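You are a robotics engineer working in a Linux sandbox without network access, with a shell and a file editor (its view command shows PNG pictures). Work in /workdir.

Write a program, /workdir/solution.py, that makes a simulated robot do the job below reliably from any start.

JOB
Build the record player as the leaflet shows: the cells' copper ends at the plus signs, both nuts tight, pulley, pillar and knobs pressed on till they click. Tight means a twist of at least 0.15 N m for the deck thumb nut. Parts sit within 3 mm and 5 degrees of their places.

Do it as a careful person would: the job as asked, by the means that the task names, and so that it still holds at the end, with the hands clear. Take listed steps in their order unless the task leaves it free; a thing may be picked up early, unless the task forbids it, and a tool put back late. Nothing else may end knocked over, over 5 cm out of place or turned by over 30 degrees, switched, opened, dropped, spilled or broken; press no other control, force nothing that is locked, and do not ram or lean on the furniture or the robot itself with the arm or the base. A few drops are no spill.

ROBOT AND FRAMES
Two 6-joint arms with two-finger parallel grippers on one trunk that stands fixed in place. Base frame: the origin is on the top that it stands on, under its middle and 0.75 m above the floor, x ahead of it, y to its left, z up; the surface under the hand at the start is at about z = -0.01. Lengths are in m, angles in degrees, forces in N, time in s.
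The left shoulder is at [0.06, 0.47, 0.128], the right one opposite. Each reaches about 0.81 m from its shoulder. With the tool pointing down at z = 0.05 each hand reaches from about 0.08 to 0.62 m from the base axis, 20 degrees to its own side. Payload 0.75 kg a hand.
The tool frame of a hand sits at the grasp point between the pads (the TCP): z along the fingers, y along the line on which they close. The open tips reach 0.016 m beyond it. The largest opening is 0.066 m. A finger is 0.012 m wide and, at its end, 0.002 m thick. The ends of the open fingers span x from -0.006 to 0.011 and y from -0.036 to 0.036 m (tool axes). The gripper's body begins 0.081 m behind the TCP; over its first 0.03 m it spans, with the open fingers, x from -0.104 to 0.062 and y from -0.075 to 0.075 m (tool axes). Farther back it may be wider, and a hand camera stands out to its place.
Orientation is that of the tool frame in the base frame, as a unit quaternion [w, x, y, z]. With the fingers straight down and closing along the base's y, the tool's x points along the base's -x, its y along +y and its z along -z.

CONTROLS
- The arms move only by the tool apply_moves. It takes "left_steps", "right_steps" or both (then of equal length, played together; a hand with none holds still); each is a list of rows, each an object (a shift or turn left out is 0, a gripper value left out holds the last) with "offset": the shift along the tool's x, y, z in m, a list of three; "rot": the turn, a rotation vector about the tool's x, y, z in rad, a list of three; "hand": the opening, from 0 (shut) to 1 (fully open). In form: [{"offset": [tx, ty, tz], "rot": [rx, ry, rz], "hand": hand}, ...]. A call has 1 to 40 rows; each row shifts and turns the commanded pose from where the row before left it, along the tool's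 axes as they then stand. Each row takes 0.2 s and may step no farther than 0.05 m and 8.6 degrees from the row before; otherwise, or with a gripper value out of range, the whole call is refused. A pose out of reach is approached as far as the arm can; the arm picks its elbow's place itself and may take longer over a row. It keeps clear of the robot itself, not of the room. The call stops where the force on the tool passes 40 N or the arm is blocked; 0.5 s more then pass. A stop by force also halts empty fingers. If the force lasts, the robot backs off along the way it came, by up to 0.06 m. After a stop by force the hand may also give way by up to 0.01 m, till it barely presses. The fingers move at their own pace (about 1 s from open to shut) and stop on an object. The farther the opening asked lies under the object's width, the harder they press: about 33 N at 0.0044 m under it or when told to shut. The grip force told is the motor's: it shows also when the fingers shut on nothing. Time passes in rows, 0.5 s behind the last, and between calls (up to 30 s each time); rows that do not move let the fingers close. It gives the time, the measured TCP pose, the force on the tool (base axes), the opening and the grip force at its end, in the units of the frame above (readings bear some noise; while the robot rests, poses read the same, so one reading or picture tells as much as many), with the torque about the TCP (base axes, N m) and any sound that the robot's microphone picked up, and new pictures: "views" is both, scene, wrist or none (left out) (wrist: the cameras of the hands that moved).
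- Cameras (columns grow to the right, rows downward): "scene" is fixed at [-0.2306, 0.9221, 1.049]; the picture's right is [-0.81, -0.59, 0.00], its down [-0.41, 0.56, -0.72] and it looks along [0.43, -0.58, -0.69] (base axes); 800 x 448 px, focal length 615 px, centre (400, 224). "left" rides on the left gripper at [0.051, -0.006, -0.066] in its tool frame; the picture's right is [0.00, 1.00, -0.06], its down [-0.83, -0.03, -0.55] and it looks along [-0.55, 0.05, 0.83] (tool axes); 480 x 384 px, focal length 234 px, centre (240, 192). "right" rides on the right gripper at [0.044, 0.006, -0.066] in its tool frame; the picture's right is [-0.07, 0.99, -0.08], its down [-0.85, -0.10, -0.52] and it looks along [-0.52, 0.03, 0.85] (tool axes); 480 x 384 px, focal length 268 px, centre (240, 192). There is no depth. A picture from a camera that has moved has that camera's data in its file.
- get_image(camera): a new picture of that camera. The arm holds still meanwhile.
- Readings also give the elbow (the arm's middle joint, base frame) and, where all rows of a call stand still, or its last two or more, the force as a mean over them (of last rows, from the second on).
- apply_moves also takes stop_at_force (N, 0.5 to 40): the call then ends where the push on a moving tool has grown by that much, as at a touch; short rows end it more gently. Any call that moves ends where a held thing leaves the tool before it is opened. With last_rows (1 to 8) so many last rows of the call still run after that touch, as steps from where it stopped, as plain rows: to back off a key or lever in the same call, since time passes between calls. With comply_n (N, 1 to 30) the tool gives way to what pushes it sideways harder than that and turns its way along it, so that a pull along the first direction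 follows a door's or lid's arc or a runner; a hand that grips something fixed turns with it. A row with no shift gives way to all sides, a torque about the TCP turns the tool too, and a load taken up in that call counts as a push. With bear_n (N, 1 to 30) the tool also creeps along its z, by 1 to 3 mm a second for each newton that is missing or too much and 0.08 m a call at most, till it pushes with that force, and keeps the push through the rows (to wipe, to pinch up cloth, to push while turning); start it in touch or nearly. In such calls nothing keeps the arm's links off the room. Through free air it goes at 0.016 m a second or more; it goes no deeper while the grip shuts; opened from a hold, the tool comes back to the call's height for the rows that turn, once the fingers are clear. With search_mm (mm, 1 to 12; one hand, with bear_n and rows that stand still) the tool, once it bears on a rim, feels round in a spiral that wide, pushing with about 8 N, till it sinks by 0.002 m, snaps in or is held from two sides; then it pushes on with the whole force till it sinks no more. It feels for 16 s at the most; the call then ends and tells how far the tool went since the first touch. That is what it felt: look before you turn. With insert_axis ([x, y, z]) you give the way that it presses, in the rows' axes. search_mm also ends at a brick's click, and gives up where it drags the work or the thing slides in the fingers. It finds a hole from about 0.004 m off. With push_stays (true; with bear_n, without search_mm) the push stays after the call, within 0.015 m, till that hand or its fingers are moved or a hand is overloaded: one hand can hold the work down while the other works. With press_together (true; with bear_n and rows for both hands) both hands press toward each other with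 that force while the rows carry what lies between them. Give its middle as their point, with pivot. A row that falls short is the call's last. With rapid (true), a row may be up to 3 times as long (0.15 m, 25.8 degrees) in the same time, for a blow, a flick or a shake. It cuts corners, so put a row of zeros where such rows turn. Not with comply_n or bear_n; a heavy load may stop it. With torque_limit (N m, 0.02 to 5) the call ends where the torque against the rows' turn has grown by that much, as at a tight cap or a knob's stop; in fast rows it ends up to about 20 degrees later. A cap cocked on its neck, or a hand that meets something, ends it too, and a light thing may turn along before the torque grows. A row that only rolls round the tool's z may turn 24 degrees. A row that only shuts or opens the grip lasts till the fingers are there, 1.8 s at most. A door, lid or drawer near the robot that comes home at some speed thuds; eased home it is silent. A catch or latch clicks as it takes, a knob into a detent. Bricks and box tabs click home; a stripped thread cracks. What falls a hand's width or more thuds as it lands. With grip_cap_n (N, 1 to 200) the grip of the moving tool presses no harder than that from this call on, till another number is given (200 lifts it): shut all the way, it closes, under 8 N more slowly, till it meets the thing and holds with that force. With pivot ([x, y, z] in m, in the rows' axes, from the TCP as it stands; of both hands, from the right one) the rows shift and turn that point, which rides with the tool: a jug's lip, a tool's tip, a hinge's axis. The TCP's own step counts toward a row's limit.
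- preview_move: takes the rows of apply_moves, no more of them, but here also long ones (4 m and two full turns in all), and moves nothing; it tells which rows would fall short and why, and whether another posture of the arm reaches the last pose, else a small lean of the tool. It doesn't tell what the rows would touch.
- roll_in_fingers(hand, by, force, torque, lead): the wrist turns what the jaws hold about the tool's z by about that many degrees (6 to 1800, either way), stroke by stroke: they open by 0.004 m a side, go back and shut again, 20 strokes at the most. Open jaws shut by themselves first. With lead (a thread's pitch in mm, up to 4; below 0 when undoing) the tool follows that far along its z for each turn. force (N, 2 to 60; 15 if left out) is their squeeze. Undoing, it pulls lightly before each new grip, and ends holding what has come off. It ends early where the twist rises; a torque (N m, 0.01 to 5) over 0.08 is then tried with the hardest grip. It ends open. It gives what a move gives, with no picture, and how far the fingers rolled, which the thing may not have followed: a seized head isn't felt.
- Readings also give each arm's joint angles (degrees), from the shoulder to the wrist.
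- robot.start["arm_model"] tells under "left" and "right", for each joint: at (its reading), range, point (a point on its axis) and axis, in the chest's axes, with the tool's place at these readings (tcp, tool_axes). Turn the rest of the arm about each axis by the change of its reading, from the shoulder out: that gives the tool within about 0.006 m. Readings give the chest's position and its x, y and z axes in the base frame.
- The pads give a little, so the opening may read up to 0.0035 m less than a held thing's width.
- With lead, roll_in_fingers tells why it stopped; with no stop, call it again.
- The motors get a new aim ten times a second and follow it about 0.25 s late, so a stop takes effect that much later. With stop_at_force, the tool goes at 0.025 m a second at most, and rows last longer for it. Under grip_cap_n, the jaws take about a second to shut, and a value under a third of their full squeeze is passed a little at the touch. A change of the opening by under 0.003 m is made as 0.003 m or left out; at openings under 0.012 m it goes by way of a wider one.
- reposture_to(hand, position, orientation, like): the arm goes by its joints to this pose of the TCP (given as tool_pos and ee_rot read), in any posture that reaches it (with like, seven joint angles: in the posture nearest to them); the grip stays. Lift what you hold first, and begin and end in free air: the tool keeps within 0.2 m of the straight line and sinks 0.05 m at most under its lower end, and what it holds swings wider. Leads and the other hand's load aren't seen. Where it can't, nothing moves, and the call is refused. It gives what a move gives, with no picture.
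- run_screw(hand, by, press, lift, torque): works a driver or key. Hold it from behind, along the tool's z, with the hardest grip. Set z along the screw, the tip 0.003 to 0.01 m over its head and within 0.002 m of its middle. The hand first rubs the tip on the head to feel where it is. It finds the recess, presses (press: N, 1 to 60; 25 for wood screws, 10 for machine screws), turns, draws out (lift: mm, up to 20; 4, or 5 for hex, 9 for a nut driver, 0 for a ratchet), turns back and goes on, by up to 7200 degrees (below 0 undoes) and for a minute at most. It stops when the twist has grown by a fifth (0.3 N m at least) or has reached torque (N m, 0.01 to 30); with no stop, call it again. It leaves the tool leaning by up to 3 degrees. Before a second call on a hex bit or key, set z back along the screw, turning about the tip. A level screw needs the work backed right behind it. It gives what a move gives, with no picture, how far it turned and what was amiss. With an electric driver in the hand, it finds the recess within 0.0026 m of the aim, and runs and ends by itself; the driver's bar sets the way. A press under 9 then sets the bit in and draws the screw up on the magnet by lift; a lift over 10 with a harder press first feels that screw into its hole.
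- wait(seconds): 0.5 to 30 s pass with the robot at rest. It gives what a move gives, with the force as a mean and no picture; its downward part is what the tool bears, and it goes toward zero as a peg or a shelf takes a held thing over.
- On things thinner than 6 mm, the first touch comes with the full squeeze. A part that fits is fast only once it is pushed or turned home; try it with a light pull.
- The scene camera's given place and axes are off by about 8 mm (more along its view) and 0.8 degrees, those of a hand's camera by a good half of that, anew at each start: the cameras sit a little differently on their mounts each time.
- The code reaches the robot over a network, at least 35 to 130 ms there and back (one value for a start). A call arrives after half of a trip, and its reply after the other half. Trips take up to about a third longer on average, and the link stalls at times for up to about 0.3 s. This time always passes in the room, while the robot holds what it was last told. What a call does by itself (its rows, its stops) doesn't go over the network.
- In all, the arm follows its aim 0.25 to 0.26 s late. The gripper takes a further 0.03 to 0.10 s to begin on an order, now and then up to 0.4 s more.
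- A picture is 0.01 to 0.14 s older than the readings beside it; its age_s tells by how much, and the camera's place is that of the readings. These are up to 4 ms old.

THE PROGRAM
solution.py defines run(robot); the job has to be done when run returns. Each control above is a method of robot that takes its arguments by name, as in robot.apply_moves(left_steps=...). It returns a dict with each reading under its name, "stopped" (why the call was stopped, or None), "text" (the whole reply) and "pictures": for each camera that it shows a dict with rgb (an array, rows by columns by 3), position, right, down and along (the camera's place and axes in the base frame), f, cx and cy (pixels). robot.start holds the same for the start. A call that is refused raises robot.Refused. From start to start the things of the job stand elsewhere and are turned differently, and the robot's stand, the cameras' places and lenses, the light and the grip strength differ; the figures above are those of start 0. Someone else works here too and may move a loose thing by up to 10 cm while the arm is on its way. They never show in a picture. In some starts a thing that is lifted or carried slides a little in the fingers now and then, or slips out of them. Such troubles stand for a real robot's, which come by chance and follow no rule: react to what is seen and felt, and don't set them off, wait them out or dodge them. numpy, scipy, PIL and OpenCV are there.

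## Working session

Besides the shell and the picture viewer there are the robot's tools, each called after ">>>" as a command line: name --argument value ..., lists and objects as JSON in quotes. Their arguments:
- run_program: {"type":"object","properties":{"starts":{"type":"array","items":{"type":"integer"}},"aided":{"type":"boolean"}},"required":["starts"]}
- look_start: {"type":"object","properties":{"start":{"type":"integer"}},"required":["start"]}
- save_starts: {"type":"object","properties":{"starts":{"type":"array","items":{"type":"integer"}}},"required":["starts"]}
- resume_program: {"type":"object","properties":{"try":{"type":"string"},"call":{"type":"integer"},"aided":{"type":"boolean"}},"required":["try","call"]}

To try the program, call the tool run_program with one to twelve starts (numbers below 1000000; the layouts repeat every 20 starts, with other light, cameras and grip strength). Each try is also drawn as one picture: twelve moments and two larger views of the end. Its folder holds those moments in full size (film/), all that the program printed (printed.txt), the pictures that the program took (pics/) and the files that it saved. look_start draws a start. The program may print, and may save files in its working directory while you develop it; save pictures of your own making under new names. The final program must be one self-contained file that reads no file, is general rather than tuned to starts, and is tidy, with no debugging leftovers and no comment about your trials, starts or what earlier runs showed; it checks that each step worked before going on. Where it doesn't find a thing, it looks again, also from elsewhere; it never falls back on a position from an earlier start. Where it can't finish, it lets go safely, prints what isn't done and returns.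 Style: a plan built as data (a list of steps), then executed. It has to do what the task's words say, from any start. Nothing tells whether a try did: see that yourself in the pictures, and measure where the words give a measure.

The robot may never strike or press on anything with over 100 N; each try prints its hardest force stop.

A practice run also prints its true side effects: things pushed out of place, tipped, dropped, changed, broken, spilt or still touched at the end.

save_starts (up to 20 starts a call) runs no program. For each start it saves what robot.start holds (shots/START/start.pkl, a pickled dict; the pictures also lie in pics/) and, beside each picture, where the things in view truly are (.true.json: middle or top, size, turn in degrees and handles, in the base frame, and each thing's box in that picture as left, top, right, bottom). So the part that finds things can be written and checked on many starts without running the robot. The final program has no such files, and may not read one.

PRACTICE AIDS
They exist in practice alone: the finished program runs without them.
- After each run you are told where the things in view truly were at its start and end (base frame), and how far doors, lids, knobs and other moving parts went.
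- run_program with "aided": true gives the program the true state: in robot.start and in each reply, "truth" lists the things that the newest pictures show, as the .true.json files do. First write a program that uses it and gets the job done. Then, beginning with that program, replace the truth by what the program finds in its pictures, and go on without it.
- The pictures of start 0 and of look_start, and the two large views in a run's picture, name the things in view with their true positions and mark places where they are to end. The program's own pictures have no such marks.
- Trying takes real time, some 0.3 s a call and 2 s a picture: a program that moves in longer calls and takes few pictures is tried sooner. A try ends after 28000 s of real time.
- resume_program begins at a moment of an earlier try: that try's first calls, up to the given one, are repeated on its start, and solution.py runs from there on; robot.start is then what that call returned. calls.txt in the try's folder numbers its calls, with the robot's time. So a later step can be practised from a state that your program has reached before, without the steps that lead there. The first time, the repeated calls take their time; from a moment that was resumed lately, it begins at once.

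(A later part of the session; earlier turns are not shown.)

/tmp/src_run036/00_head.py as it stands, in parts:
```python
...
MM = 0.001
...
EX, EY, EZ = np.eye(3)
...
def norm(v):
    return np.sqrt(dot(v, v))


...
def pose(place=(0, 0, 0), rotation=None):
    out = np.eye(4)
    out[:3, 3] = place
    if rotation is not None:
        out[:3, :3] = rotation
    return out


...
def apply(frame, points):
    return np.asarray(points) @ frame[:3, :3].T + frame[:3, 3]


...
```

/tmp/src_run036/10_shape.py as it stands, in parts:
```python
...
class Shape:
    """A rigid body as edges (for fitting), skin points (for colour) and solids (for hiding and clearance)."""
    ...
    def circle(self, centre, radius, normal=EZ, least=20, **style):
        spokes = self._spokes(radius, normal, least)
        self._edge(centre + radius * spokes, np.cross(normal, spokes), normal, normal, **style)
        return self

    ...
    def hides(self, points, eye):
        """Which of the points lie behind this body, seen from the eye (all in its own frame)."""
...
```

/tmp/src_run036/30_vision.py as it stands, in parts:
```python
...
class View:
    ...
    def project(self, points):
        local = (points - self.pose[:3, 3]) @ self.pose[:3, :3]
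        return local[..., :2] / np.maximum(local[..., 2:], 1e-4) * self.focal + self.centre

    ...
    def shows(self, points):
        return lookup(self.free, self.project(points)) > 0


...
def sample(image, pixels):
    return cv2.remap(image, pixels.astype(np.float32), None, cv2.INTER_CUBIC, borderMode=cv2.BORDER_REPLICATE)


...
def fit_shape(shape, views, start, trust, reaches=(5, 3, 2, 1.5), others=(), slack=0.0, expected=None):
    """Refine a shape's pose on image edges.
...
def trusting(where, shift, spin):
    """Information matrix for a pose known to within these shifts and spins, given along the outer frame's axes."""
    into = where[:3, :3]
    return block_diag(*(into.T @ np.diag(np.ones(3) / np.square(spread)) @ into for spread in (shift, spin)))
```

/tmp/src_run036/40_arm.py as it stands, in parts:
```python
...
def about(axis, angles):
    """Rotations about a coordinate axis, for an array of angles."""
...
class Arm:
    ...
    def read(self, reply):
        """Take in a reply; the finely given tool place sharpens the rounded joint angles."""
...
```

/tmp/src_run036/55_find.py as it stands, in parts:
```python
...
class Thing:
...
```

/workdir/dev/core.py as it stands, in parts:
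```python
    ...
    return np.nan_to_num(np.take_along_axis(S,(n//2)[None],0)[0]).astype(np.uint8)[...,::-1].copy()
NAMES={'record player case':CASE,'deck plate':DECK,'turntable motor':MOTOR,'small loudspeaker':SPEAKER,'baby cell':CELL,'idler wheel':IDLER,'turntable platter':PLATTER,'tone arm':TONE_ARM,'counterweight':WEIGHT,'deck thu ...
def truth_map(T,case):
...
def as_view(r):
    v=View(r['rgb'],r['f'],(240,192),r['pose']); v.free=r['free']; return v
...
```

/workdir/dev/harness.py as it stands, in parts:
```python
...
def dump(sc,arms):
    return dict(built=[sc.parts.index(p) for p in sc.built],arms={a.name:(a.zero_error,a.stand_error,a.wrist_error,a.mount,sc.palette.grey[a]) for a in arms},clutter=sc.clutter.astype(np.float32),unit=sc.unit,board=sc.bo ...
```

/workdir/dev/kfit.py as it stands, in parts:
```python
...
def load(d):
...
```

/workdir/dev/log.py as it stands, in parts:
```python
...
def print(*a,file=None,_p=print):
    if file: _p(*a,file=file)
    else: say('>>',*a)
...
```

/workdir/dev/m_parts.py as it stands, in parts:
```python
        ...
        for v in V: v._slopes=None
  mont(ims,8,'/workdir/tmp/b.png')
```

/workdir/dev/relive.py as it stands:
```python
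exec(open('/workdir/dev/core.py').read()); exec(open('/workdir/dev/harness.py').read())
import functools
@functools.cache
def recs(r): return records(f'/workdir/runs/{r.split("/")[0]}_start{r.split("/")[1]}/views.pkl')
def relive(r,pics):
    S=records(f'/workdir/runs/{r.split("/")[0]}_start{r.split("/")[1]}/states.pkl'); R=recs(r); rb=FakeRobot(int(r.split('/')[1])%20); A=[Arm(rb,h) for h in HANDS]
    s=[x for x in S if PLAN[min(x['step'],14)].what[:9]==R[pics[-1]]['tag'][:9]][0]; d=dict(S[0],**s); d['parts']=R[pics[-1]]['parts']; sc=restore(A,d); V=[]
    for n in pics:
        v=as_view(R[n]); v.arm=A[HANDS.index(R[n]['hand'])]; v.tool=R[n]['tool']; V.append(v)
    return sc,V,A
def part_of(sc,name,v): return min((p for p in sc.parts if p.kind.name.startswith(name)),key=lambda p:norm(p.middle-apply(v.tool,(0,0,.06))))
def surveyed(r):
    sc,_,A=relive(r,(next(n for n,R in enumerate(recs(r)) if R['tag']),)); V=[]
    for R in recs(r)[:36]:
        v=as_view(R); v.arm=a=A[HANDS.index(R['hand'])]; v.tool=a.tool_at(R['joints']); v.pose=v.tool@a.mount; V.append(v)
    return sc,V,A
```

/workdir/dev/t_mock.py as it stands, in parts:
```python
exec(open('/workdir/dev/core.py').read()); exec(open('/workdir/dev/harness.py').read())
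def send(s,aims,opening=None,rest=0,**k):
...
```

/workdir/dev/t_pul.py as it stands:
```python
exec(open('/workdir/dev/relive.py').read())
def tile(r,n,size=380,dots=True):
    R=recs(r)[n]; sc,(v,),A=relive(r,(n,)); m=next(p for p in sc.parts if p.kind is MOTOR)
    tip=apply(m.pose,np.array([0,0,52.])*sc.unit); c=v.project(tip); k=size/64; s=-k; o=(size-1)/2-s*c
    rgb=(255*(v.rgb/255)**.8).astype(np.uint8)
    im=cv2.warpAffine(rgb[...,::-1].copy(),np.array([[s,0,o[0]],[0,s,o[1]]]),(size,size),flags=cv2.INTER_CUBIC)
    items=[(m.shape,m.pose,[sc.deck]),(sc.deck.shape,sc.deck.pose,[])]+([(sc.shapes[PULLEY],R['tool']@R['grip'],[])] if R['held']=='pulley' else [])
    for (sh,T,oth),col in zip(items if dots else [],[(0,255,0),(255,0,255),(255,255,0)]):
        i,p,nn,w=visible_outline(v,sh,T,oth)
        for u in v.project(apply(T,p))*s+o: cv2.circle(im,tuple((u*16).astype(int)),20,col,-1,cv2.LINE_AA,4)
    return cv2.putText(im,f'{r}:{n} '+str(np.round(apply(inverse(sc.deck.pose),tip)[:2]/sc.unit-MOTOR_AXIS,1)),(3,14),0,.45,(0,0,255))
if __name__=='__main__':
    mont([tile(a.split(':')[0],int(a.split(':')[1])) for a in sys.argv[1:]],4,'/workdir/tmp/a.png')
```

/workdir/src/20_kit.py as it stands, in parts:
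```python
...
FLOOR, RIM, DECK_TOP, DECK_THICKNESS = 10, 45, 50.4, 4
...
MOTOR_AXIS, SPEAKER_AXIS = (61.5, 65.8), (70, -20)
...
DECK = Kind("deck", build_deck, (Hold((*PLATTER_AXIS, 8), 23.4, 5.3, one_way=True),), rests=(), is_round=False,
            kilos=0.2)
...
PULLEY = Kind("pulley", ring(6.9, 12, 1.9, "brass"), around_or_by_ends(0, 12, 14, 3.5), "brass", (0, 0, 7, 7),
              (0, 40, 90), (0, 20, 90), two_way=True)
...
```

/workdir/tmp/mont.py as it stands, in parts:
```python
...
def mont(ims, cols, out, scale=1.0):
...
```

View /workdir/tmp/a.png

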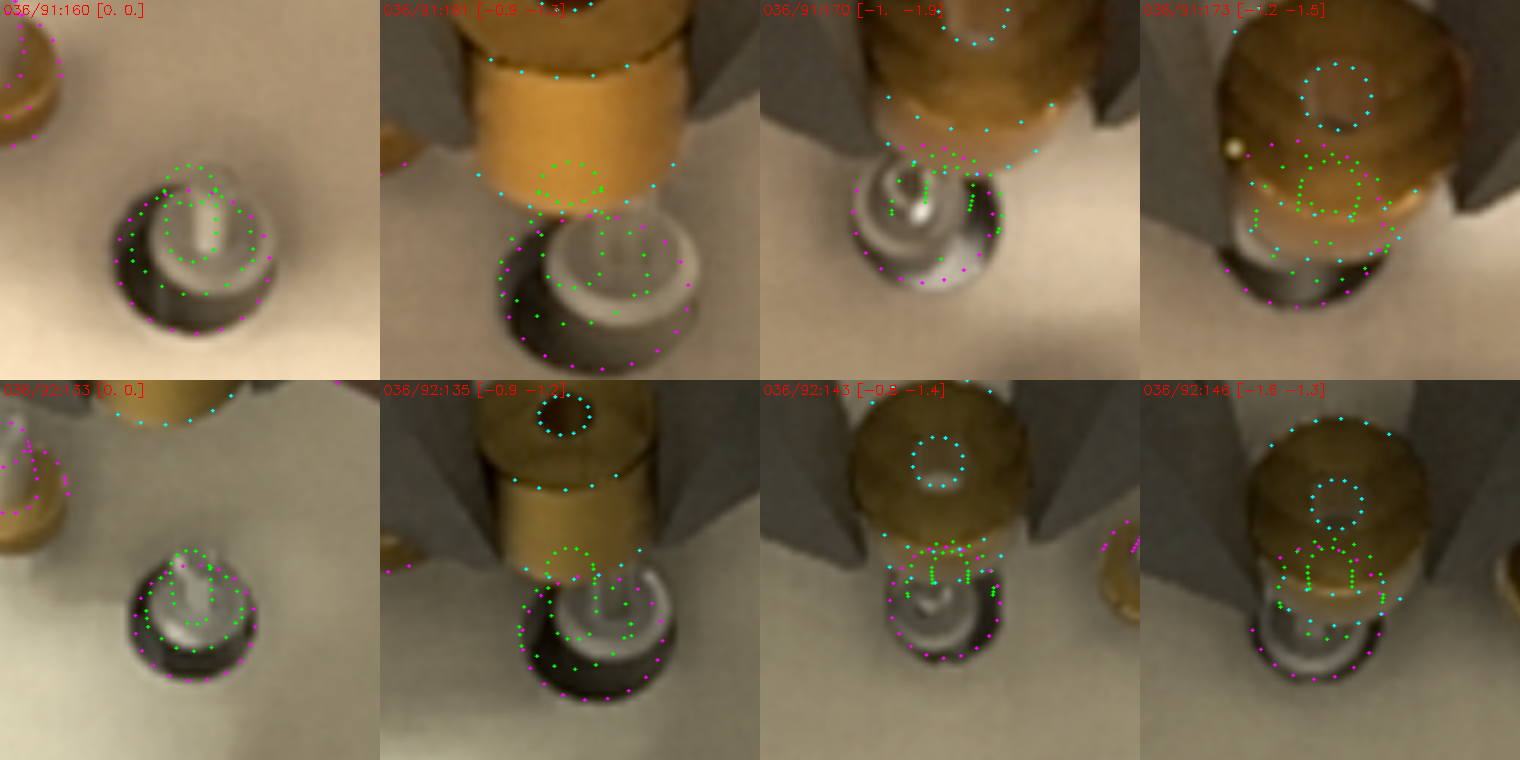

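```bash
cd /workdir && cat src/30_vision.py && sed -n 1,130p src/10_shape.py
```

```text
# ---------------------------------------------------------------------------
# Pictures, and fitting shapes to their edges
# ---------------------------------------------------------------------------

OPPONENT = np.array([[1 / 3, 1 / 3, 1 / 3], [0.8, -0.8, 0], [0.35, 0.35, -0.7]], np.float32)


class View:
    """One picture with its camera's pose; `free` marks the pixels that the robot itself does not cover."""

    def __init__(self, rgb, focal, centre, camera_pose):
        self.rgb = np.ascontiguousarray(rgb, np.uint8)
        self.focal, self.centre, self.pose = focal, np.array(centre) - 0.5, camera_pose
        self.free = np.ones(self.rgb.shape[:2], np.uint8)

    def seen_from(self, frame):
        """The same picture with its camera's pose given in another frame."""
        other = copy.copy(self)
        other.pose = inverse(frame) @ self.pose
        return other

    @lru_cache(12)
    def slopes(self):
        """Colour gradients along columns and rows, and the contrast that counts as a clear edge at each pixel."""
        colour = cv2.GaussianBlur(cv2.transform(self.rgb.astype(np.float32), OPPONENT), (0, 0), 0.7)
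        clear = 1.2 + 0.02 * cv2.GaussianBlur(colour[..., 0], (0, 0), 2.0)
        return cv2.Scharr(colour, -1, 1, 0) / 32, cv2.Scharr(colour, -1, 0, 1) / 32, clear

    @lru_cache(6)
    def edge_field(self):
        """The edges, widened a little, as vectors of twice their normal's direction."""
        by_column, by_row, clear = self.slopes()
        doubled = ((by_column + 1j * by_row) ** 2).sum(-1)
        return ndimage.gaussian_filter(doubled / (abs(doubled) + 1.5 * clear ** 2), 0.7)

    def project(self, points):
        local = (points - self.pose[:3, 3]) @ self.pose[:3, :3]
        return local[..., :2] / np.maximum(local[..., 2:], 1e-4) * self.focal + self.centre

    def rays(self, pixels):
        flat = (np.asarray(pixels) - self.centre) / self.focal
        return unit(np.concatenate([flat, np.ones_like(flat[..., :1])], -1)) @ self.pose[:3, :3].T

    def shows(self, points):
        return lookup(self.free, self.project(points)) > 0


def lookup(image, pixels):
    """The image's values at the nearest pixels; zero outside it."""
    column, row = np.moveaxis(np.rint(np.clip(pixels, -1, 9999)).astype(np.int32), -1, 0)
    height, width, *channels = image.shape
    values = image.reshape(-1, *channels).take(row * width + column, axis=0, mode="clip")
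    values[(column < 0) | (column >= width) | (row < 0) | (row >= height)] = 0
    return values


def sample(image, pixels):
    return cv2.remap(image, pixels.astype(np.float32), None, cv2.INTER_CUBIC, borderMode=cv2.BORDER_REPLICATE)


def unhidden(view, shape, where, points, wanted, others):
    """The numbers of those wanted points of a placed shape that nothing hides from the view."""
    eye = apply(inverse(where), view.pose[:3, 3])
    index = np.flatnonzero(wanted & view.shows(apply(where, points)))
    index = index[~shape.hides(points[index], eye)]
    for other in others:
        index = index[~other.hides(apply(where, points[index]), view.pose[:3, 3])]
    return index


def visible_outline(view, shape, where, others=(), reach=2.0):
    """The edge points of a placed shape that the view can show: index, point, image normal and weight."""
    eye = apply(inverse(where), view.pose[:3, 3])
    points, insets, tangents, weight = shape.outline(eye, (reach + 1.5) / view.focal)
    index = unhidden(view, shape, where, points, weight > 0, others)
    points = (points + insets)[index]
    step = view.project(apply(where, points + 1e-5 * tangents[index])) - view.project(apply(where, points))
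    return index, points, unit(np.c_[step[:, 1], -step[:, 0]]), weight[index]


def find_edges(view, pixels, normals, reach):
    """Along each normal, the offset of the likeliest edge and how clear it is (0 to 1)."""
    offsets = np.arange(-int(2 * reach) - 1, int(2 * reach) + 2) / 2
    line = pixels[:, None] + offsets[:, None] * normals[:, None]
    side = np.c_[-normals[:, 1], normals[:, 0]][:, None]
    by_column, by_row, clear = view.slopes()
    by_column, by_row = (sum(sample(g, line + k * side) for k in (-1.2, 0, 1.2)) / 3 for g in (by_column, by_row))
    nx, ny = normals[:, None, :1], normals[:, None, 1:]
    across, along = norm(by_column * nx + by_row * ny), norm(by_row * nx - by_column * ny)
    strength = np.maximum(across - along, 0) / sample(clear, line)
    before, here, after = across[:, :-2], across[:, 1:-1], across[:, 2:]
    strength = (strength * lookup(view.free, line))[:, 1:-1] * (here >= before) * (here > after)
    found = offsets[1:-1] + 0.25 * (before - after) / np.minimum(before - 2 * here + after, -1e-6)
    appeal = strength / (strength + 2.5) * np.exp(-(offsets[1:-1] / reach) ** 2)
    best = np.arange(len(pixels)), appeal.argmax(1)
    return np.clip(found[best], -reach - 1, reach + 1), strength[best] ** 2 / (strength[best] ** 2 + 0.5)


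@dataclass
class Fit:
    pose: np.ndarray
    support: float = 0.0        # share of the expected outline that the pictures confirm
    stretch: float = 0.0        # by what share the shape looks larger than it is modelled


def fit_shape(shape, views, start, trust, reaches=(5, 3, 2, 1.5), others=(), slack=0.0, expected=None):
    """Refine a shape's pose on image edges.

    `trust` is the information matrix of the expected pose, for twists in the shape's frame;
    `slack` is how far each camera may stand off its given place.
    """
    where = start
    expected = start if expected is None else expected
    for reach in reaches:
        terms = []
        for view in views:
            _, points, normals, weight = visible_outline(view, shape, where, others, reach)
            if len(points) < 4:
                continue
            offset, clear = find_edges(view, view.project(apply(where, points)), normals, reach)
            into = inverse(view.pose) @ where
            local = apply(into, points)
            pull = np.c_[normals, -dot(normals, local[:, :2]) / local[:, 2]] * view.focal / local[:, 2:]
            pull = pull @ into[:3, :3]
            play = normals * slack * view.focal / local[:, 2:]
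            terms.append((np.c_[pull, np.cross(points, pull)], play, offset, clear, weight, dot(pull, points)))
        if not terms:
            return Fit(where)
        offset, clear, weight, growth = (np.concatenate([term[i] for term in terms]) for i in (2, 3, 4, 5))
        jacobian = np.c_[np.vstack([term[0] for term in terms]), block_diag(*(term[1] for term in terms))]
        prior = block_diag(trust, np.eye(2 * len(terms)))
        drift = np.r_[to_twist(inverse(where) @ expected), np.zeros(2 * len(terms))]
        miss = offset
        for width in np.array([0.7, 0.45, 0.3, 0.3]) * reach:
            share = weight * clear / (1 + (miss / width) ** 2) ** 2 / (0.4 * reach) ** 2
            normal = jacobian.T @ (jacobian * share[:, None])
            step = np.linalg.solve(normal + prior, jacobian.T @ (share * offset) + prior @ drift)
            miss = offset - jacobian @ step
        where = where @ from_twist(step)
    support = np.sum(weight * clear * np.exp(-(miss / 0.9) ** 2)) / np.sum(weight)
    growth -= jacobian @ np.linalg.solve(normal + prior, jacobian.T @ (share * growth))
    return Fit(where, support, share * growth @ miss / (share * growth @ growth + 1))


def trusting(where, shift, spin):
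    """Information matrix for a pose known to within these shifts and spins, given along the outer frame's axes."""
    into = where[:3, :3]
    return block_diag(*(into.T @ np.diag(np.ones(3) / np.square(spread)) @ into for spread in (shift, spin)))
# ---------------------------------------------------------------------------
# Shapes: turned and box-like pieces, given in millimetres
# ---------------------------------------------------------------------------

SQUARE = ((1, 1), (-1, 1), (-1, -1), (1, -1))


def crease_weight(paint, other):
    return 1.0 if paint != other else 0.0 if paint == "black" else 0.4


class Shape:
    """A rigid body as edges (for fitting), skin points (for colour) and solids (for hiding and clearance)."""

    def __init__(self, scale=1.0, spacing=2.0):
        self.unit = scale * MM
        self.spacing = spacing
        self.edges = np.zeros((0, 17))   # point, tangent, both faces' normals and widths, rounding, weights
        self.limbs = np.zeros((0, 9))    # point on the axis, axis, radius, slope, side
        self.skin = np.zeros((0, 7))     # point, normal, paint
        self.solids = []                 # centre, axes, half sizes, round

    @property
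    def middle(self):
        return (self.skin[:, :3].min(0) + self.skin[:, :3].max(0)) / 2

    def _edge(self, points, tangent, first, second, widths=(99, 99), rounding=0.0, rim=1.0, crease=1.0):
        """An edge weighs `rim` where only one of its faces is seen and `crease` where both are."""
        style = np.r_[np.r_[widths, rounding] * self.unit, rim, crease]
        columns = [np.broadcast_to(c, points.shape) for c in (points * self.unit, tangent, first, second)]
        self.edges = np.vstack([self.edges, np.hstack(columns + [np.tile(style, (len(points), 1))])])

    def _skin(self, points, normal, paint):
        if paint:
            rows = np.c_[points * self.unit, np.broadcast_to(normal, points.shape),
                         np.full(len(points), list(PAINTS).index(paint))]
            self.skin = np.vstack([self.skin, rows])

    def _steps(self, length, least=1, coarser=1.0):
        count = max(least, int(length / (self.spacing * coarser) + 0.43))
        return (np.arange(count) + 0.5) / count

    def _spokes(self, radius, axis, least=12, coarser=1.0):
        around = 2 * np.pi * self._steps(2 * np.pi * radius, least, coarser)
        return np.c_[np.cos(around), np.sin(around), 0 * around] @ swing(EZ, axis).T

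    def solid(self, centre, half, axes=np.eye(3), is_round=False):
        self.solids.append((np.array(centre) * self.unit, axes, np.array(half) * self.unit, is_round))
        return self

    def line(self, start, end, first=EZ, second=EZ, **style):
        start, end = np.array(start, float), np.array(end, float)
        points = start + np.outer(self._steps(norm(end - start), 2), end - start)
        self._edge(points, unit(end - start), first, second, **style)
        return self

    def polygon(self, corners, **style):
        for start, end in zip(corners, np.roll(corners, -1, axis=0)):
            self.line(start, end, **style)
        return self

    def circle(self, centre, radius, normal=EZ, least=20, **style):
        spokes = self._spokes(radius, normal, least)
        self._edge(centre + radius * spokes, np.cross(normal, spokes), normal, normal, **style)
        return self

    def patch(self, centre, half, paint, coarser=2.0):
        grid = itertools.product(*((2 * self._steps(2 * h, 1, coarser) - 1) * h for h in half), [0])
        self._skin(np.array(list(grid)) + centre, EZ, paint)
        return self

    def lathe(self, profile, at=(0, 0, 0), axis=EZ, rounding=0.0, filled=True):
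        """A turned piece. Profile rows are radius, height and the next face's paint; the body is on their left."""
        at, axis = np.array(at, float), np.array(axis, float)
        corners = np.array([row[:2] for row in profile], float)
        runs = np.diff(corners, axis=0)
        normals = unit(np.c_[runs[:, 1], -runs[:, 0]])
        for i, ((radius, height), before, after) in enumerate(zip(corners[1:-1], normals, normals[1:])):
            spokes = self._spokes(radius, axis)
            bend = before[0] * after[1] - before[1] * after[0]
            self._edge(at + radius * spokes + height * axis, np.cross(axis, spokes),
                       before[0] * spokes + before[1] * axis, after[0] * spokes + after[1] * axis,
                       widths=norm(runs[i:i + 2]) * (1 if bend else 3),
                       rounding=rounding * (bend > 0.9 and before[0] + after[0] > 0),
                       rim=float(bend > 0.01), crease=crease_weight(profile[i][2], profile[i + 1][2]))
        for start, run, normal, row in zip(corners, runs, normals, profile):
            for radius, height in start + np.outer(self._steps(norm(run), 0, 2.0), run):
                spokes = self._spokes(radius, axis, 3, 2.0)
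                self._skin(at + radius * spokes + height * axis, normal[0] * spokes + normal[1] * axis, row[2])
            if run[1] < 1.2 or normal[0] < 0.3:
                continue
            for (radius, height), side in itertools.product(start + np.outer(self._steps(run[1]), run), (1, -1)):
                limb = np.r_[(at + height * axis) * self.unit, axis, radius * self.unit, run[0] / run[1], side]
                self.limbs = np.vstack([self.limbs, limb])
            slices = 1 + int(abs(run[0]) / 3) if filled else 0
            for radius, height in start + np.outer((np.arange(slices) + 0.5) / max(slices, 1), run):
                radius -= abs(run[0]) / slices / 2
                self.solid(at + height * axis, (radius, radius, run[1] / slices / 2), swing(EZ, axis), True)
        return self

    def block(self, low, high, paint=None, rounding=0.0, filled=True):
        low, high = np.array(low, float), np.array(high, float)
        centre, half, axes = (low + high) / 2, abs(high - low) / 2, np.eye(3)
        for i, a, b in itertools.product(range(3), (1, -1), (1, -1)):
            first, second = a * axes[i - 1], b * axes[i - 2]
            middle = centre + (first + second) * half
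            self.line(middle - axes[i] * half, middle + axes[i] * half, first, second, rounding=rounding,
                      widths=(2 * half[i - 2], 2 * half[i - 1]), crease=crease_weight(paint, paint))
        for i, side in itertools.product(range(3), (1, -1)):
            ticks = [[side] if j == i else 2 * self._steps(2 * half[j], 1, 2.0) - 1 for j in range(3)]
            self._skin(centre + np.array(list(itertools.product(*ticks))) * half, side * axes[i], paint)
        return self.solid(centre, half) if filled else self

    def tray(self, centre, half, wall, low, floor, high, paint):
        """Four upright walls round an open rectangle."""
        (x, y), (a, b) = centre, half
        inner = np.array([(x + i * (a - wall), y + j * (b - wall), 0) for i, j in SQUARE])
        outer = np.array([(x + i * a, y + j * b, 0) for i, j in SQUARE])
        style = dict(widths=(wall, high - low), crease=crease_weight(paint, paint))
        self.polygon(inner + floor * EZ)
        for i, out in enumerate((EX, EY, -EX, -EY)):
            self.line(*outer[[i - 1, i]] + high * EZ, EZ, out, **style)
            self.line(*inner[[i - 1, i]] + high * EZ, EZ, -out, **style)
            self.line(*outer[[i - 1, i]] + low * EZ, -EZ, out, rim=0.5)
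            self.line(outer[i] + low * EZ, outer[i] + high * EZ, out, np.cross(EZ, out), crease=0.0)
        for side in (1, -1):
            for middle, size in (((x + side * (a - wall / 2), y), (wall / 2, b)),
                                 ((x, y + side * (b - wall / 2)), (a, wall / 2))):
                self.solid((*middle, (low + high) / 2), (*size, (high - low) / 2))
                self.patch((*middle, high), size, paint)
```

```bash
cd /workdir && cat > /tmp/t1.py <<'EOF'
exec(open('/workdir/dev/t_pul.py').read().split("if __name__")[0])
T=[];out=[]
for d in sorted(glob.glob('/workdir/runs/03[3-6]_start*')):
    r=d.split('/')[-1].replace('_start','/'); R=recs(r)
    ns=[n for n,x in enumerate(R) if x['held']=='pulley']
    if not ns: continue
    near=[]
    for n in ns:
        m=[p for k,p in R[n]['parts'] if k=='motor'][0]
        if norm(apply(m,(0,0,.053))[:2]-apply(R[n]['tool']@R[n]['grip'],(0,0,.006))[:2])<.008: near.append(n)
    if not near: continue
    sc,V,A=relive(r,tuple(near[:1])); V=relive(r,tuple(near))[1]
    tr={}
    for n in range(near[0]-3,near[0]+2):
        for t in R[n]['truth'] or []: tr[t['name']]=t
    for v in V: v.arm=None
    out.append(dict(r=r,near=near,views=[dict(R[n],truth=None) for n in near],truth=tr,unit=sc.unit))
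    T.append(tile(r,near[0],190,False)); recs.cache_clear()
    print(r,near,[tr.get(k,{}).get('centre') for k in ('turntable motor','deck plate')],tr.get('deck plate',{}).get('yaw'))
pickle.dump(out,open('/workdir/tmp/pul.pkl','wb'))
mont(T,8,'/workdir/tmp/a.png')
EOF
python3 /tmp/t1.py
```

```text
033/61 [133, 134] [[0.409, -0.069, 0.037], [0.357, 0.0, 0.062]] -100.0
033/63 [136, 137] [[0.459, -0.017, 0.041], [0.388, 0.032, 0.067]] -82.0
033/64 [141, 142] [[0.484, -0.057, 0.044], [0.424, 0.006, 0.069]] -93.0
033/69 [143, 144] [[0.416, -0.085, 0.045], [0.37, -0.012, 0.07]] -104.0
033/71 [125, 126] [[0.468, -0.022, 0.039], [0.408, 0.045, 0.065]] -95.0
033/75 [125, 126] [[0.495, -0.071, 0.039], [0.431, -0.01, 0.064]] -90.0
033/76 [134, 135] [[0.448, -0.07, 0.042], [0.4, 0.005, 0.068]] -105.0
033/77 [125, 126] [[0.487, -0.066, 0.044], [0.414, -0.014, 0.07]] -83.0
033/78 [142, 143, 144] [[0.382, 0.029, 0.043], [0.46, -0.016, 0.069]] 103.0
033/79 [135, 136, 137, 138, 142, 143, 144] [[0.495, -0.046, 0.042], [0.435, 0.022, 0.068]] -96.0
034/62 [125, 126] [[0.49, -0.062, 0.045], [0.424, -0.004, 0.071]] -88.0
034/65 [131, 132] [[0.508, -0.081, 0.039], [0.441, -0.025, 0.065]] -86.0
034/67 [136, 137] [[0.499, 0.014, 0.037], [0.429, 0.057, 0.062]] -78.0
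034/68 [152, 153] [[0.476, -0.092, 0.045], [0.403, -0.042, 0.071]] -81.0
034/70 [123, 124] [[0.491, -0.051, 0.041], [0.42, 0.004, 0.067]] -85.0
034/72 [131, 132] [[0.476, -0.057, 0.042], [0.415, 0.003, 0.066]] -92.0
034/73 [123, 124] [[0.482, -0.064, 0.047], [0.405, -0.017, 0.073]] -79.0
034/74 [141, 142] [[0.375, -0.037, 0.041], [0.327, 0.039, 0.068]] -105.0
035/80 [143, 144] [[0.5, 0.018, 0.037], [0.435, 0.077, 0.063]] -90.0
035/81 [136, 137] [[0.41, -0.071, 0.037], [0.359, -0.002, 0.062]] -101.0
035/82 [127, 128] [[0.489, -0.062, 0.045], [0.422, -0.002, 0.071]] -89.0
035/83 [129, 130] [[0.46, -0.016, 0.041], [0.389, 0.033, 0.067]] -82.0
035/84 [130, 131] [[0.484, -0.056, 0.044], [0.426, 0.005, 0.069]] -93.0
035/85 [130, 131] [[0.504, -0.084, 0.039], [0.437, -0.028, 0.065]] -86.0
035/87 [155, 156] [[0.502, 0.014, 0.037], [0.431, 0.058, 0.062]] -78.0
035/88 [131, 132] [[0.475, -0.096, 0.045], [0.403, -0.043, 0.071]] -83.0
035/89 [129, 130] [[0.416, -0.086, 0.045], [0.37, -0.014, 0.07]] -105.0
036/90 [127, 128] [[0.49, -0.05, 0.041], [0.42, 0.004, 0.067]] -84.0
036/91 [160, 161, 162, 163, 170, 171, 172, 173] [[0.468, -0.023, 0.039], [0.408, 0.044, 0.065]] -96.0
036/92 [133, 134, 135, 136, 143, 144, 145, 146] [[0.474, -0.055, 0.042], [0.413, 0.005, 0.066]] -91.0
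036/93 [132, 133] [[0.481, -0.066, 0.047], [0.405, -0.018, 0.073]] -79.0
036/94 [131, 132] [[0.375, -0.036, 0.041], [0.326, 0.038, 0.068]] -104.0
036/95 [143, 144] [[0.496, -0.068, 0.039], [0.43, -0.009, 0.064]] -89.0
036/96 [139, 140, 141] [[0.448, -0.07, 0.042], [0.399, 0.005, 0.068]] -105.0
036/97 [129, 130] [[0.487, -0.067, 0.044], [0.414, -0.014, 0.07]] -83.0
036/98 [151, 152] [[0.383, 0.029, 0.043], [0.461, -0.016, 0.069]] 103.0
036/99 [139, 140] [[0.495, -0.046, 0.042], [0.437, 0.021, 0.068]] -96.0
```

View /workdir/tmp/a.png

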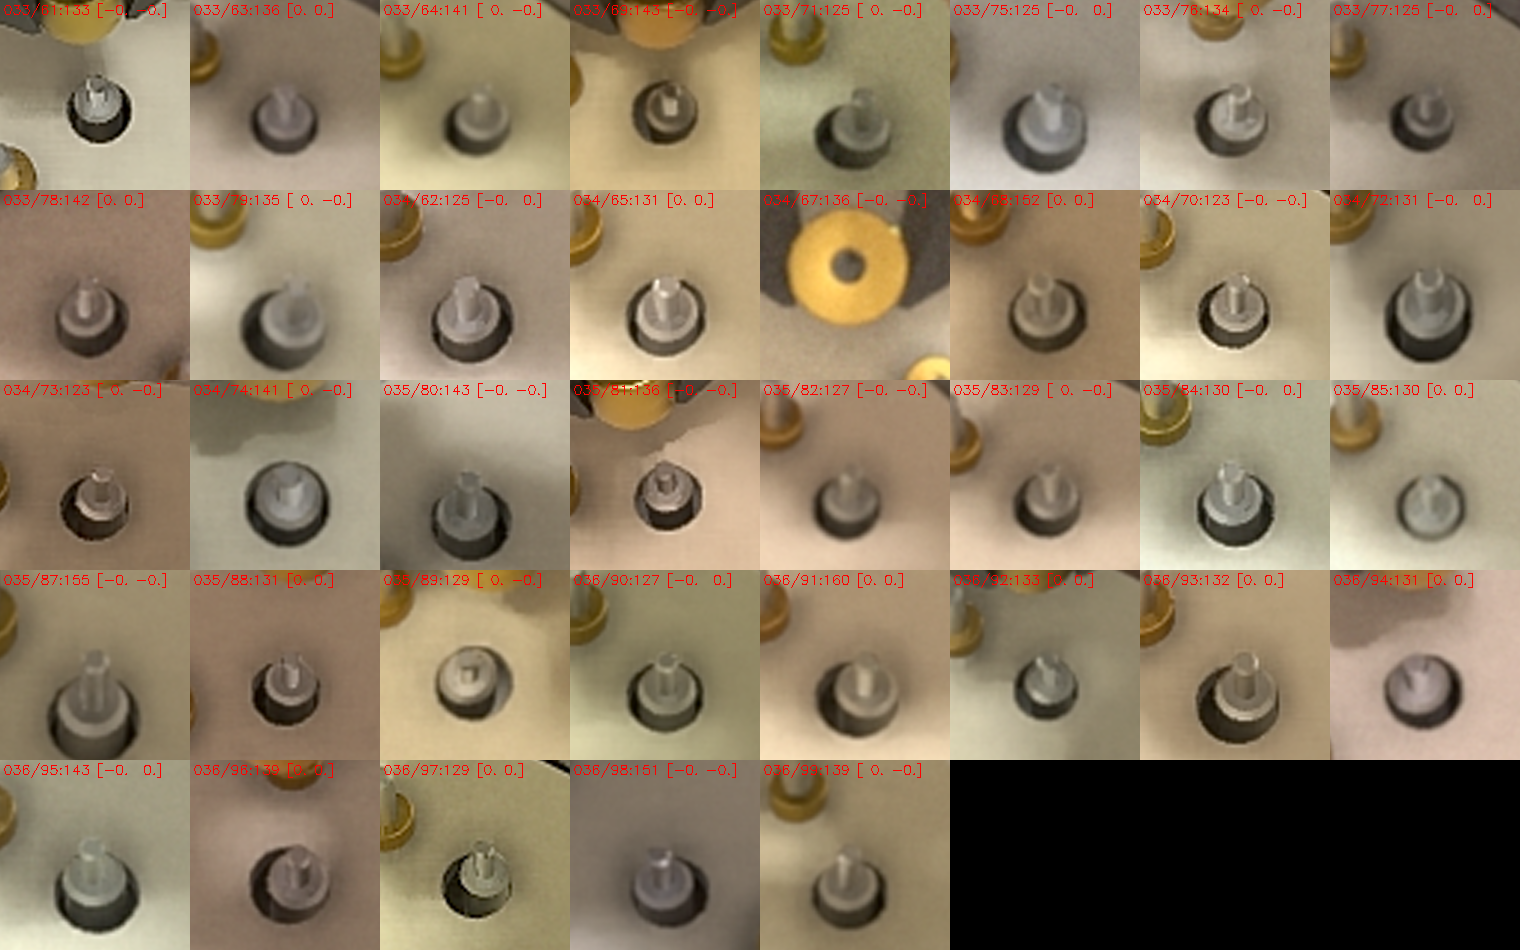

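```bash
cd /workdir && sed -n 130,190p src/10_shape.py && grep -n "def bore_at_foot" -A22 src/55_find.py && cat > /tmp/t2.py <<'EOF'
exec(open('/workdir/dev/core.py').read())
D=pickle.load(open('/workdir/tmp/pul.pkl','rb'))
def boss(view,hole,u,others,ri=3.9,ro=5.5,h=43.7):
    """hole: pose of the motor if it were centred"""
    spokes=about(2,np.radians(np.arange(0,360,10)))[:,:,0]
    shifts=np.array([(x,y,0) for x,y in itertools.product(np.arange(-22,23)*.1*MM,repeat=2) if np.hypot(x,y)<2.2*MM])
    inner,outer=(apply(hole,(r*spokes+h*EZ)*u)+shifts[:,None] for r in (ri,ro))
    mid=apply(hole,(4.7*spokes+h*EZ)*u)
    seen=view.shows(mid)
    for o in others: seen&=~o.hides(mid,view.pose[:3,3])
    light=np.log(view.rgb.mean(-1,dtype=np.float32)+8)
    c=(sample(light,view.project(inner))-sample(light,view.project(outer)))[:,seen]
    s=np.tanh(c/.3).sum(1)
    return shifts[s.argmax()],s.max(),seen.sum()
T=[]
for d in D:
    u=d['unit']; res=[]
    for n,R in zip(d['near'],d['views']):
        v=as_view(R); P=dict(R['parts']); deck=DECK.build(Shape(u/MM)); pul=Thing(None,PULLEY.build(Shape(u/MM)),R['tool']@R['grip'])
        dp=fit_shape(deck,[v],P['deck'],trusting(P['deck'],1.5*MM,np.radians([.02,.02,.3])),(7,5,3,2),[pul]).pose
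        hole=dp@pose(np.array([*MOTOR_AXIS,FLOOR-DECK_TOP])*u)
        s,q,k=boss(v,hole,u,[pul]); res.append('%s %.0f/%d'%(np.round(s[:2]/MM,1),q,k))
        size=150; c=v.project(apply(hole,np.array([0,0,44.])*u)); kk=-size/44; o=(size-1)/2-kk*c
        im=cv2.warpAffine((255*(v.rgb/255)**.8).astype(np.uint8)[...,::-1].copy(),np.array([[kk,0,o[0]],[0,kk,o[1]]]),(size,size),flags=cv2.INTER_CUBIC)
        sp=about(2,np.radians(np.arange(0,360,20)))[:,:,0]
        for p in v.project(apply(hole,np.r_[4.7*sp+43.7*EZ,[[0,0,53]]]*u)+s)*kk+o: cv2.circle(im,tuple((p*16).astype(int)),14,(0,255,0),-1,cv2.LINE_AA,4)
        T.append(cv2.putText(im,f"{d['r']}:{n} {q:.0f}/{k}",(2,11),0,.38,(0,0,255)))
    print(d['r'],*res,sep='  ')
mont(T[:50],10,'/workdir/tmp/a.png'); mont(T[50:],10,'/workdir/tmp/b.png')
EOF
python3 /tmp/t2.py
```

```text
                self.patch((*middle, high), size, paint)
        return self

    def outline(self, eye, resolution):
        """Points, their shifts by rounding, tangents and weights of the edges as seen from the eye.

        Edges that face away weigh nothing, nor do creases within `resolution` (an angle) of the next edge.
        """
        point, tangent, first, second = (self.edges[:, i:i + 3] for i in (0, 3, 6, 9))
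        rounding, as_rim, as_crease = self.edges[:, 14:].T
        ray = unit(eye - point)
        facing = np.c_[dot(first, ray), dot(second, ray)]
        crease = facing.min(1) > 0
        rim = (facing.max(1) > 0.05) & ~crease
        out = unit(np.cross(tangent, ray))
        out = np.where(crease[:, None], unit(first + second), out * np.sign(dot(out, first + second))[:, None])
        inset = rounding[:, None] * (out - first - second)
        apart = (facing * self.edges[:, 12:14]).min(1) > resolution * norm(eye - point)
        weight = rim * as_rim + apart * as_crease * np.where(rounding > 0, 0.6, 1.0)
        centre, axis = self.limbs[:, :3], self.limbs[:, 3:6]
        radius, slope, side = self.limbs[:, 6:].T
        height = dot(eye - centre, axis)
        across = eye - centre - height[:, None] * axis
        cosine = (radius + slope * height) / np.maximum(norm(across), 1e-9)
        sine = side * np.sqrt(np.clip(1 - cosine ** 2, 0, 1))
        spoke = np.clip(cosine, -1, 1)[:, None] * unit(across) + sine[:, None] * np.cross(axis, unit(across))
        limb_weight = (abs(cosine) < 0.95) * norm(across) / norm(eye - centre)
        return (np.vstack([point, centre + radius[:, None] * spoke]), np.vstack([inset, 0 * spoke]),
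                np.vstack([tangent, unit(axis + slope[:, None] * spoke)]), np.r_[weight, limb_weight])

    def hides(self, points, eye):
        """Which of the points lie behind this body, seen from the eye (all in its own frame)."""
        if not self.solids:
            return np.zeros(len(points), bool)
        centre, axes, half, is_round = (np.array(column) for column in zip(*self.solids))
        start = (points - centre[:, None]) @ axes
        ray = (eye - centre[:, None]) @ axes - start + 1e-12
        half = half[:, None] - 0.35 * MM
        a, b = (-half - start) / ray, (half - start) / ray
        enter, leave = np.maximum(np.minimum(a, b).max(-1), 0), np.minimum(np.maximum(a, b).min(-1), 1)
        start, ray = start[..., :2], ray[..., :2]
        nearest = np.clip(-dot(start, ray) / dot(ray, ray), enter, leave)
        beside = is_round[:, None] & (norm(start + nearest[..., None] * ray) > half[..., 0])
        return ((enter < leave) & ~beside).any(0)

    def distance(self, points):
        """Signed distance from points in this body's frame to its solids; far ones get a lower bound."""
        radius = max(norm(centre) + norm(half) for centre, _, half, _ in self.solids)
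        distance = norm(points) - radius
        near = distance < 0.06
        nearest, points = np.inf, points[near]
        for centre, axes, half, is_round in self.solids:
            local = abs((points - centre) @ axes)
            gap = np.c_[norm(local[:, :2]), local[:, 2]] - half[1:] if is_round else local - half
            nearest = np.minimum(nearest, norm(np.maximum(gap, 0)) + np.minimum(gap.max(-1), 0))
        distance[near] = nearest
        return distance
185:def bore_at_foot(shape, views, where):
186-    """The pose of a knob, turned over if its bore shows as a dark spot on the other end."""
187-    def brightness(view, centre, radius):
188-        points = centre + radius * about(2, SPINS[::3])[:, :, 0]
189-        return sample(view.rgb, view.project(apply(where, points))[None]).mean(-1) + 3
190-
191-    evidence = 0.0
192-    for view, (centre, sign) in itertools.product(views, ((0 * EZ, 1), (2 * shape.middle * EZ, -1))):
193-        facing = sign * unit(apply(where, centre) - view.pose[:3, 3]) @ where[:3, 2]
194-        darker = np.median(brightness(view, centre, 6 * MM)) / np.percentile(brightness(view, centre, 1.3 * MM), 30)
195-        evidence += sign * max(facing - 0.2, 0) * np.clip(4 * np.log(darker) - 1, -1, 2)
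196-    return where if evidence >= 0 else upside_down(shape, where)
197-
198-
199-STEEL = list(PAINTS).index("steel")
200-
201-
202-@dataclass(eq=False)
203-class Thing:
204-    kind: Kind
205-    shape: Shape
206-    pose: np.ndarray
207-
033/61  [-0.9  1.5] 27/36  [ 0.9 -0.3] 25/27
033/63  [-0.2 -0.5] 29/36  [ 0.  -0.4] 29/36
033/64  [ 1.  -0.9] 21/36  [ 1.1 -1.2] 23/36
033/69  [-0.4 -0.8] 21/36  [-1.3 -1. ] 17/25
033/71  [ 0.7 -1.5] 17/36  [ 1.2 -1.2] 23/36
033/75  [-0.3 -1.2] 27/36  [ 0.5 -1. ] 28/36
033/76  [ 0.8 -1.4] 28/36  [ 1.4 -0.8] 22/28
033/77  [ 1.1 -1. ] 20/36  [ 1.3 -0.6] 23/36
033/78  [-0.9  0.2] 29/36  [-0.8  1. ] 25/36  [-1.5  1.2] 27/36
033/79  [ 0.2 -1.3] 19/36  [ 1.2 -1.2] 20/36  [ 1.  -0.8] 23/36  [ 0.9 -0.8] 23/36  [-0.4 -0.9] 20/36  [ 0.8 -0.9] 21/36  [ 1.1 -0.5] 22/36
034/62  [-0.7  0.1] 30/36  [-0.8  0.7] 31/36
034/65  [-0.5 -0.7] 31/36  [-0.4 -0.4] 30/36
034/67  [-2.1 -0.6] 0/0  [-2.1 -0.6] 0/0
034/68  [-0.6 -0.3] 32/36  [-0.6 -0.4] 26/28
034/70  [-0.2 -0.8] 32/36  [ 0.2 -1.2] 29/33
034/72  [0.3 0. ] 29/36  [0.5 0.2] 23/26
034/73  [ 1.1 -1.2] 26/36  [ 1.  -1.2] 26/32
034/74  [-0.7  0.3] 34/36  [-0.2 -0.2] 24/26
035/80  [0.6 1.1] 26/36  [0.3 1.5] 24/36
035/81  [-0.3  0.1] 28/36  [ 0.6 -0.1] 24/27
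035/82  [-0.1 -0.6] 25/36  [ 1.  -0.4] 22/36
035/83  [ 1.1 -0.9] 25/36  [ 1.2 -0.7] 27/36
035/84  [-0.4  0.1] 27/36  [-0.2  0.4] 25/29
035/85  [-1.  -1.3] 31/36  [-0.8 -1.4] 32/36
035/87  [-0.7 -0.4] 27/36  [-0.5 -0.2] 22/36
035/88  [-0.2 -0.4] 26/36  [ 1. -1.] 24/32
035/89  [-0.6  0.1] 29/36  [-0.6 -0.3] 27/31
036/90  [-0.1 -0.8] 34/36  [ 0.1 -0.7] 29/36
036/91  [ 1.2 -1.6] 24/36  [ 1.5 -1.5] 21/36  [ 1.2 -1.2] 26/36  [ 1.1 -1.7] 24/36  [ 1.5 -1.5] 17/31  [ 0.9 -0.6] 10/13  [ 1.3 -0.6] 7/7  [0.6 1. ] 11/12
036/92  [-0.6 -0.9] 27/36  [-0.1 -1.3] 20/20  [ 1.4 -0.9] 25/32  [ 1.3 -0.9] 28/36  [ 1.1 -1. ] 19/26  [ 0.9 -1.3] 15/15  [ 1.6 -0.5] 14/15  [ 1.5 -0.4] 14/14
036/93  [ 0.8 -0.7] 24/36  [ 1.8 -1.1] 26/36
036/94  [-0.7  0.9] 27/36  [-0.1  1.5] 22/23
036/95  [0.2 0.4] 29/36  [0.1 0.6] 22/36
036/96  [ 1.2 -1.8] 25/36  [ 1.6 -1.2] 24/28  [ 1.3 -0.5] 21/24
036/97  [ 0.8 -1.2] 23/36  [ 1.5 -1.3] 26/36
036/98  [-1.2  0.5] 30/36  [-0.8  0.6] 28/36
036/99  [-0.8 -0.5] 22/36  [-0.5  0.1] 23/36
```

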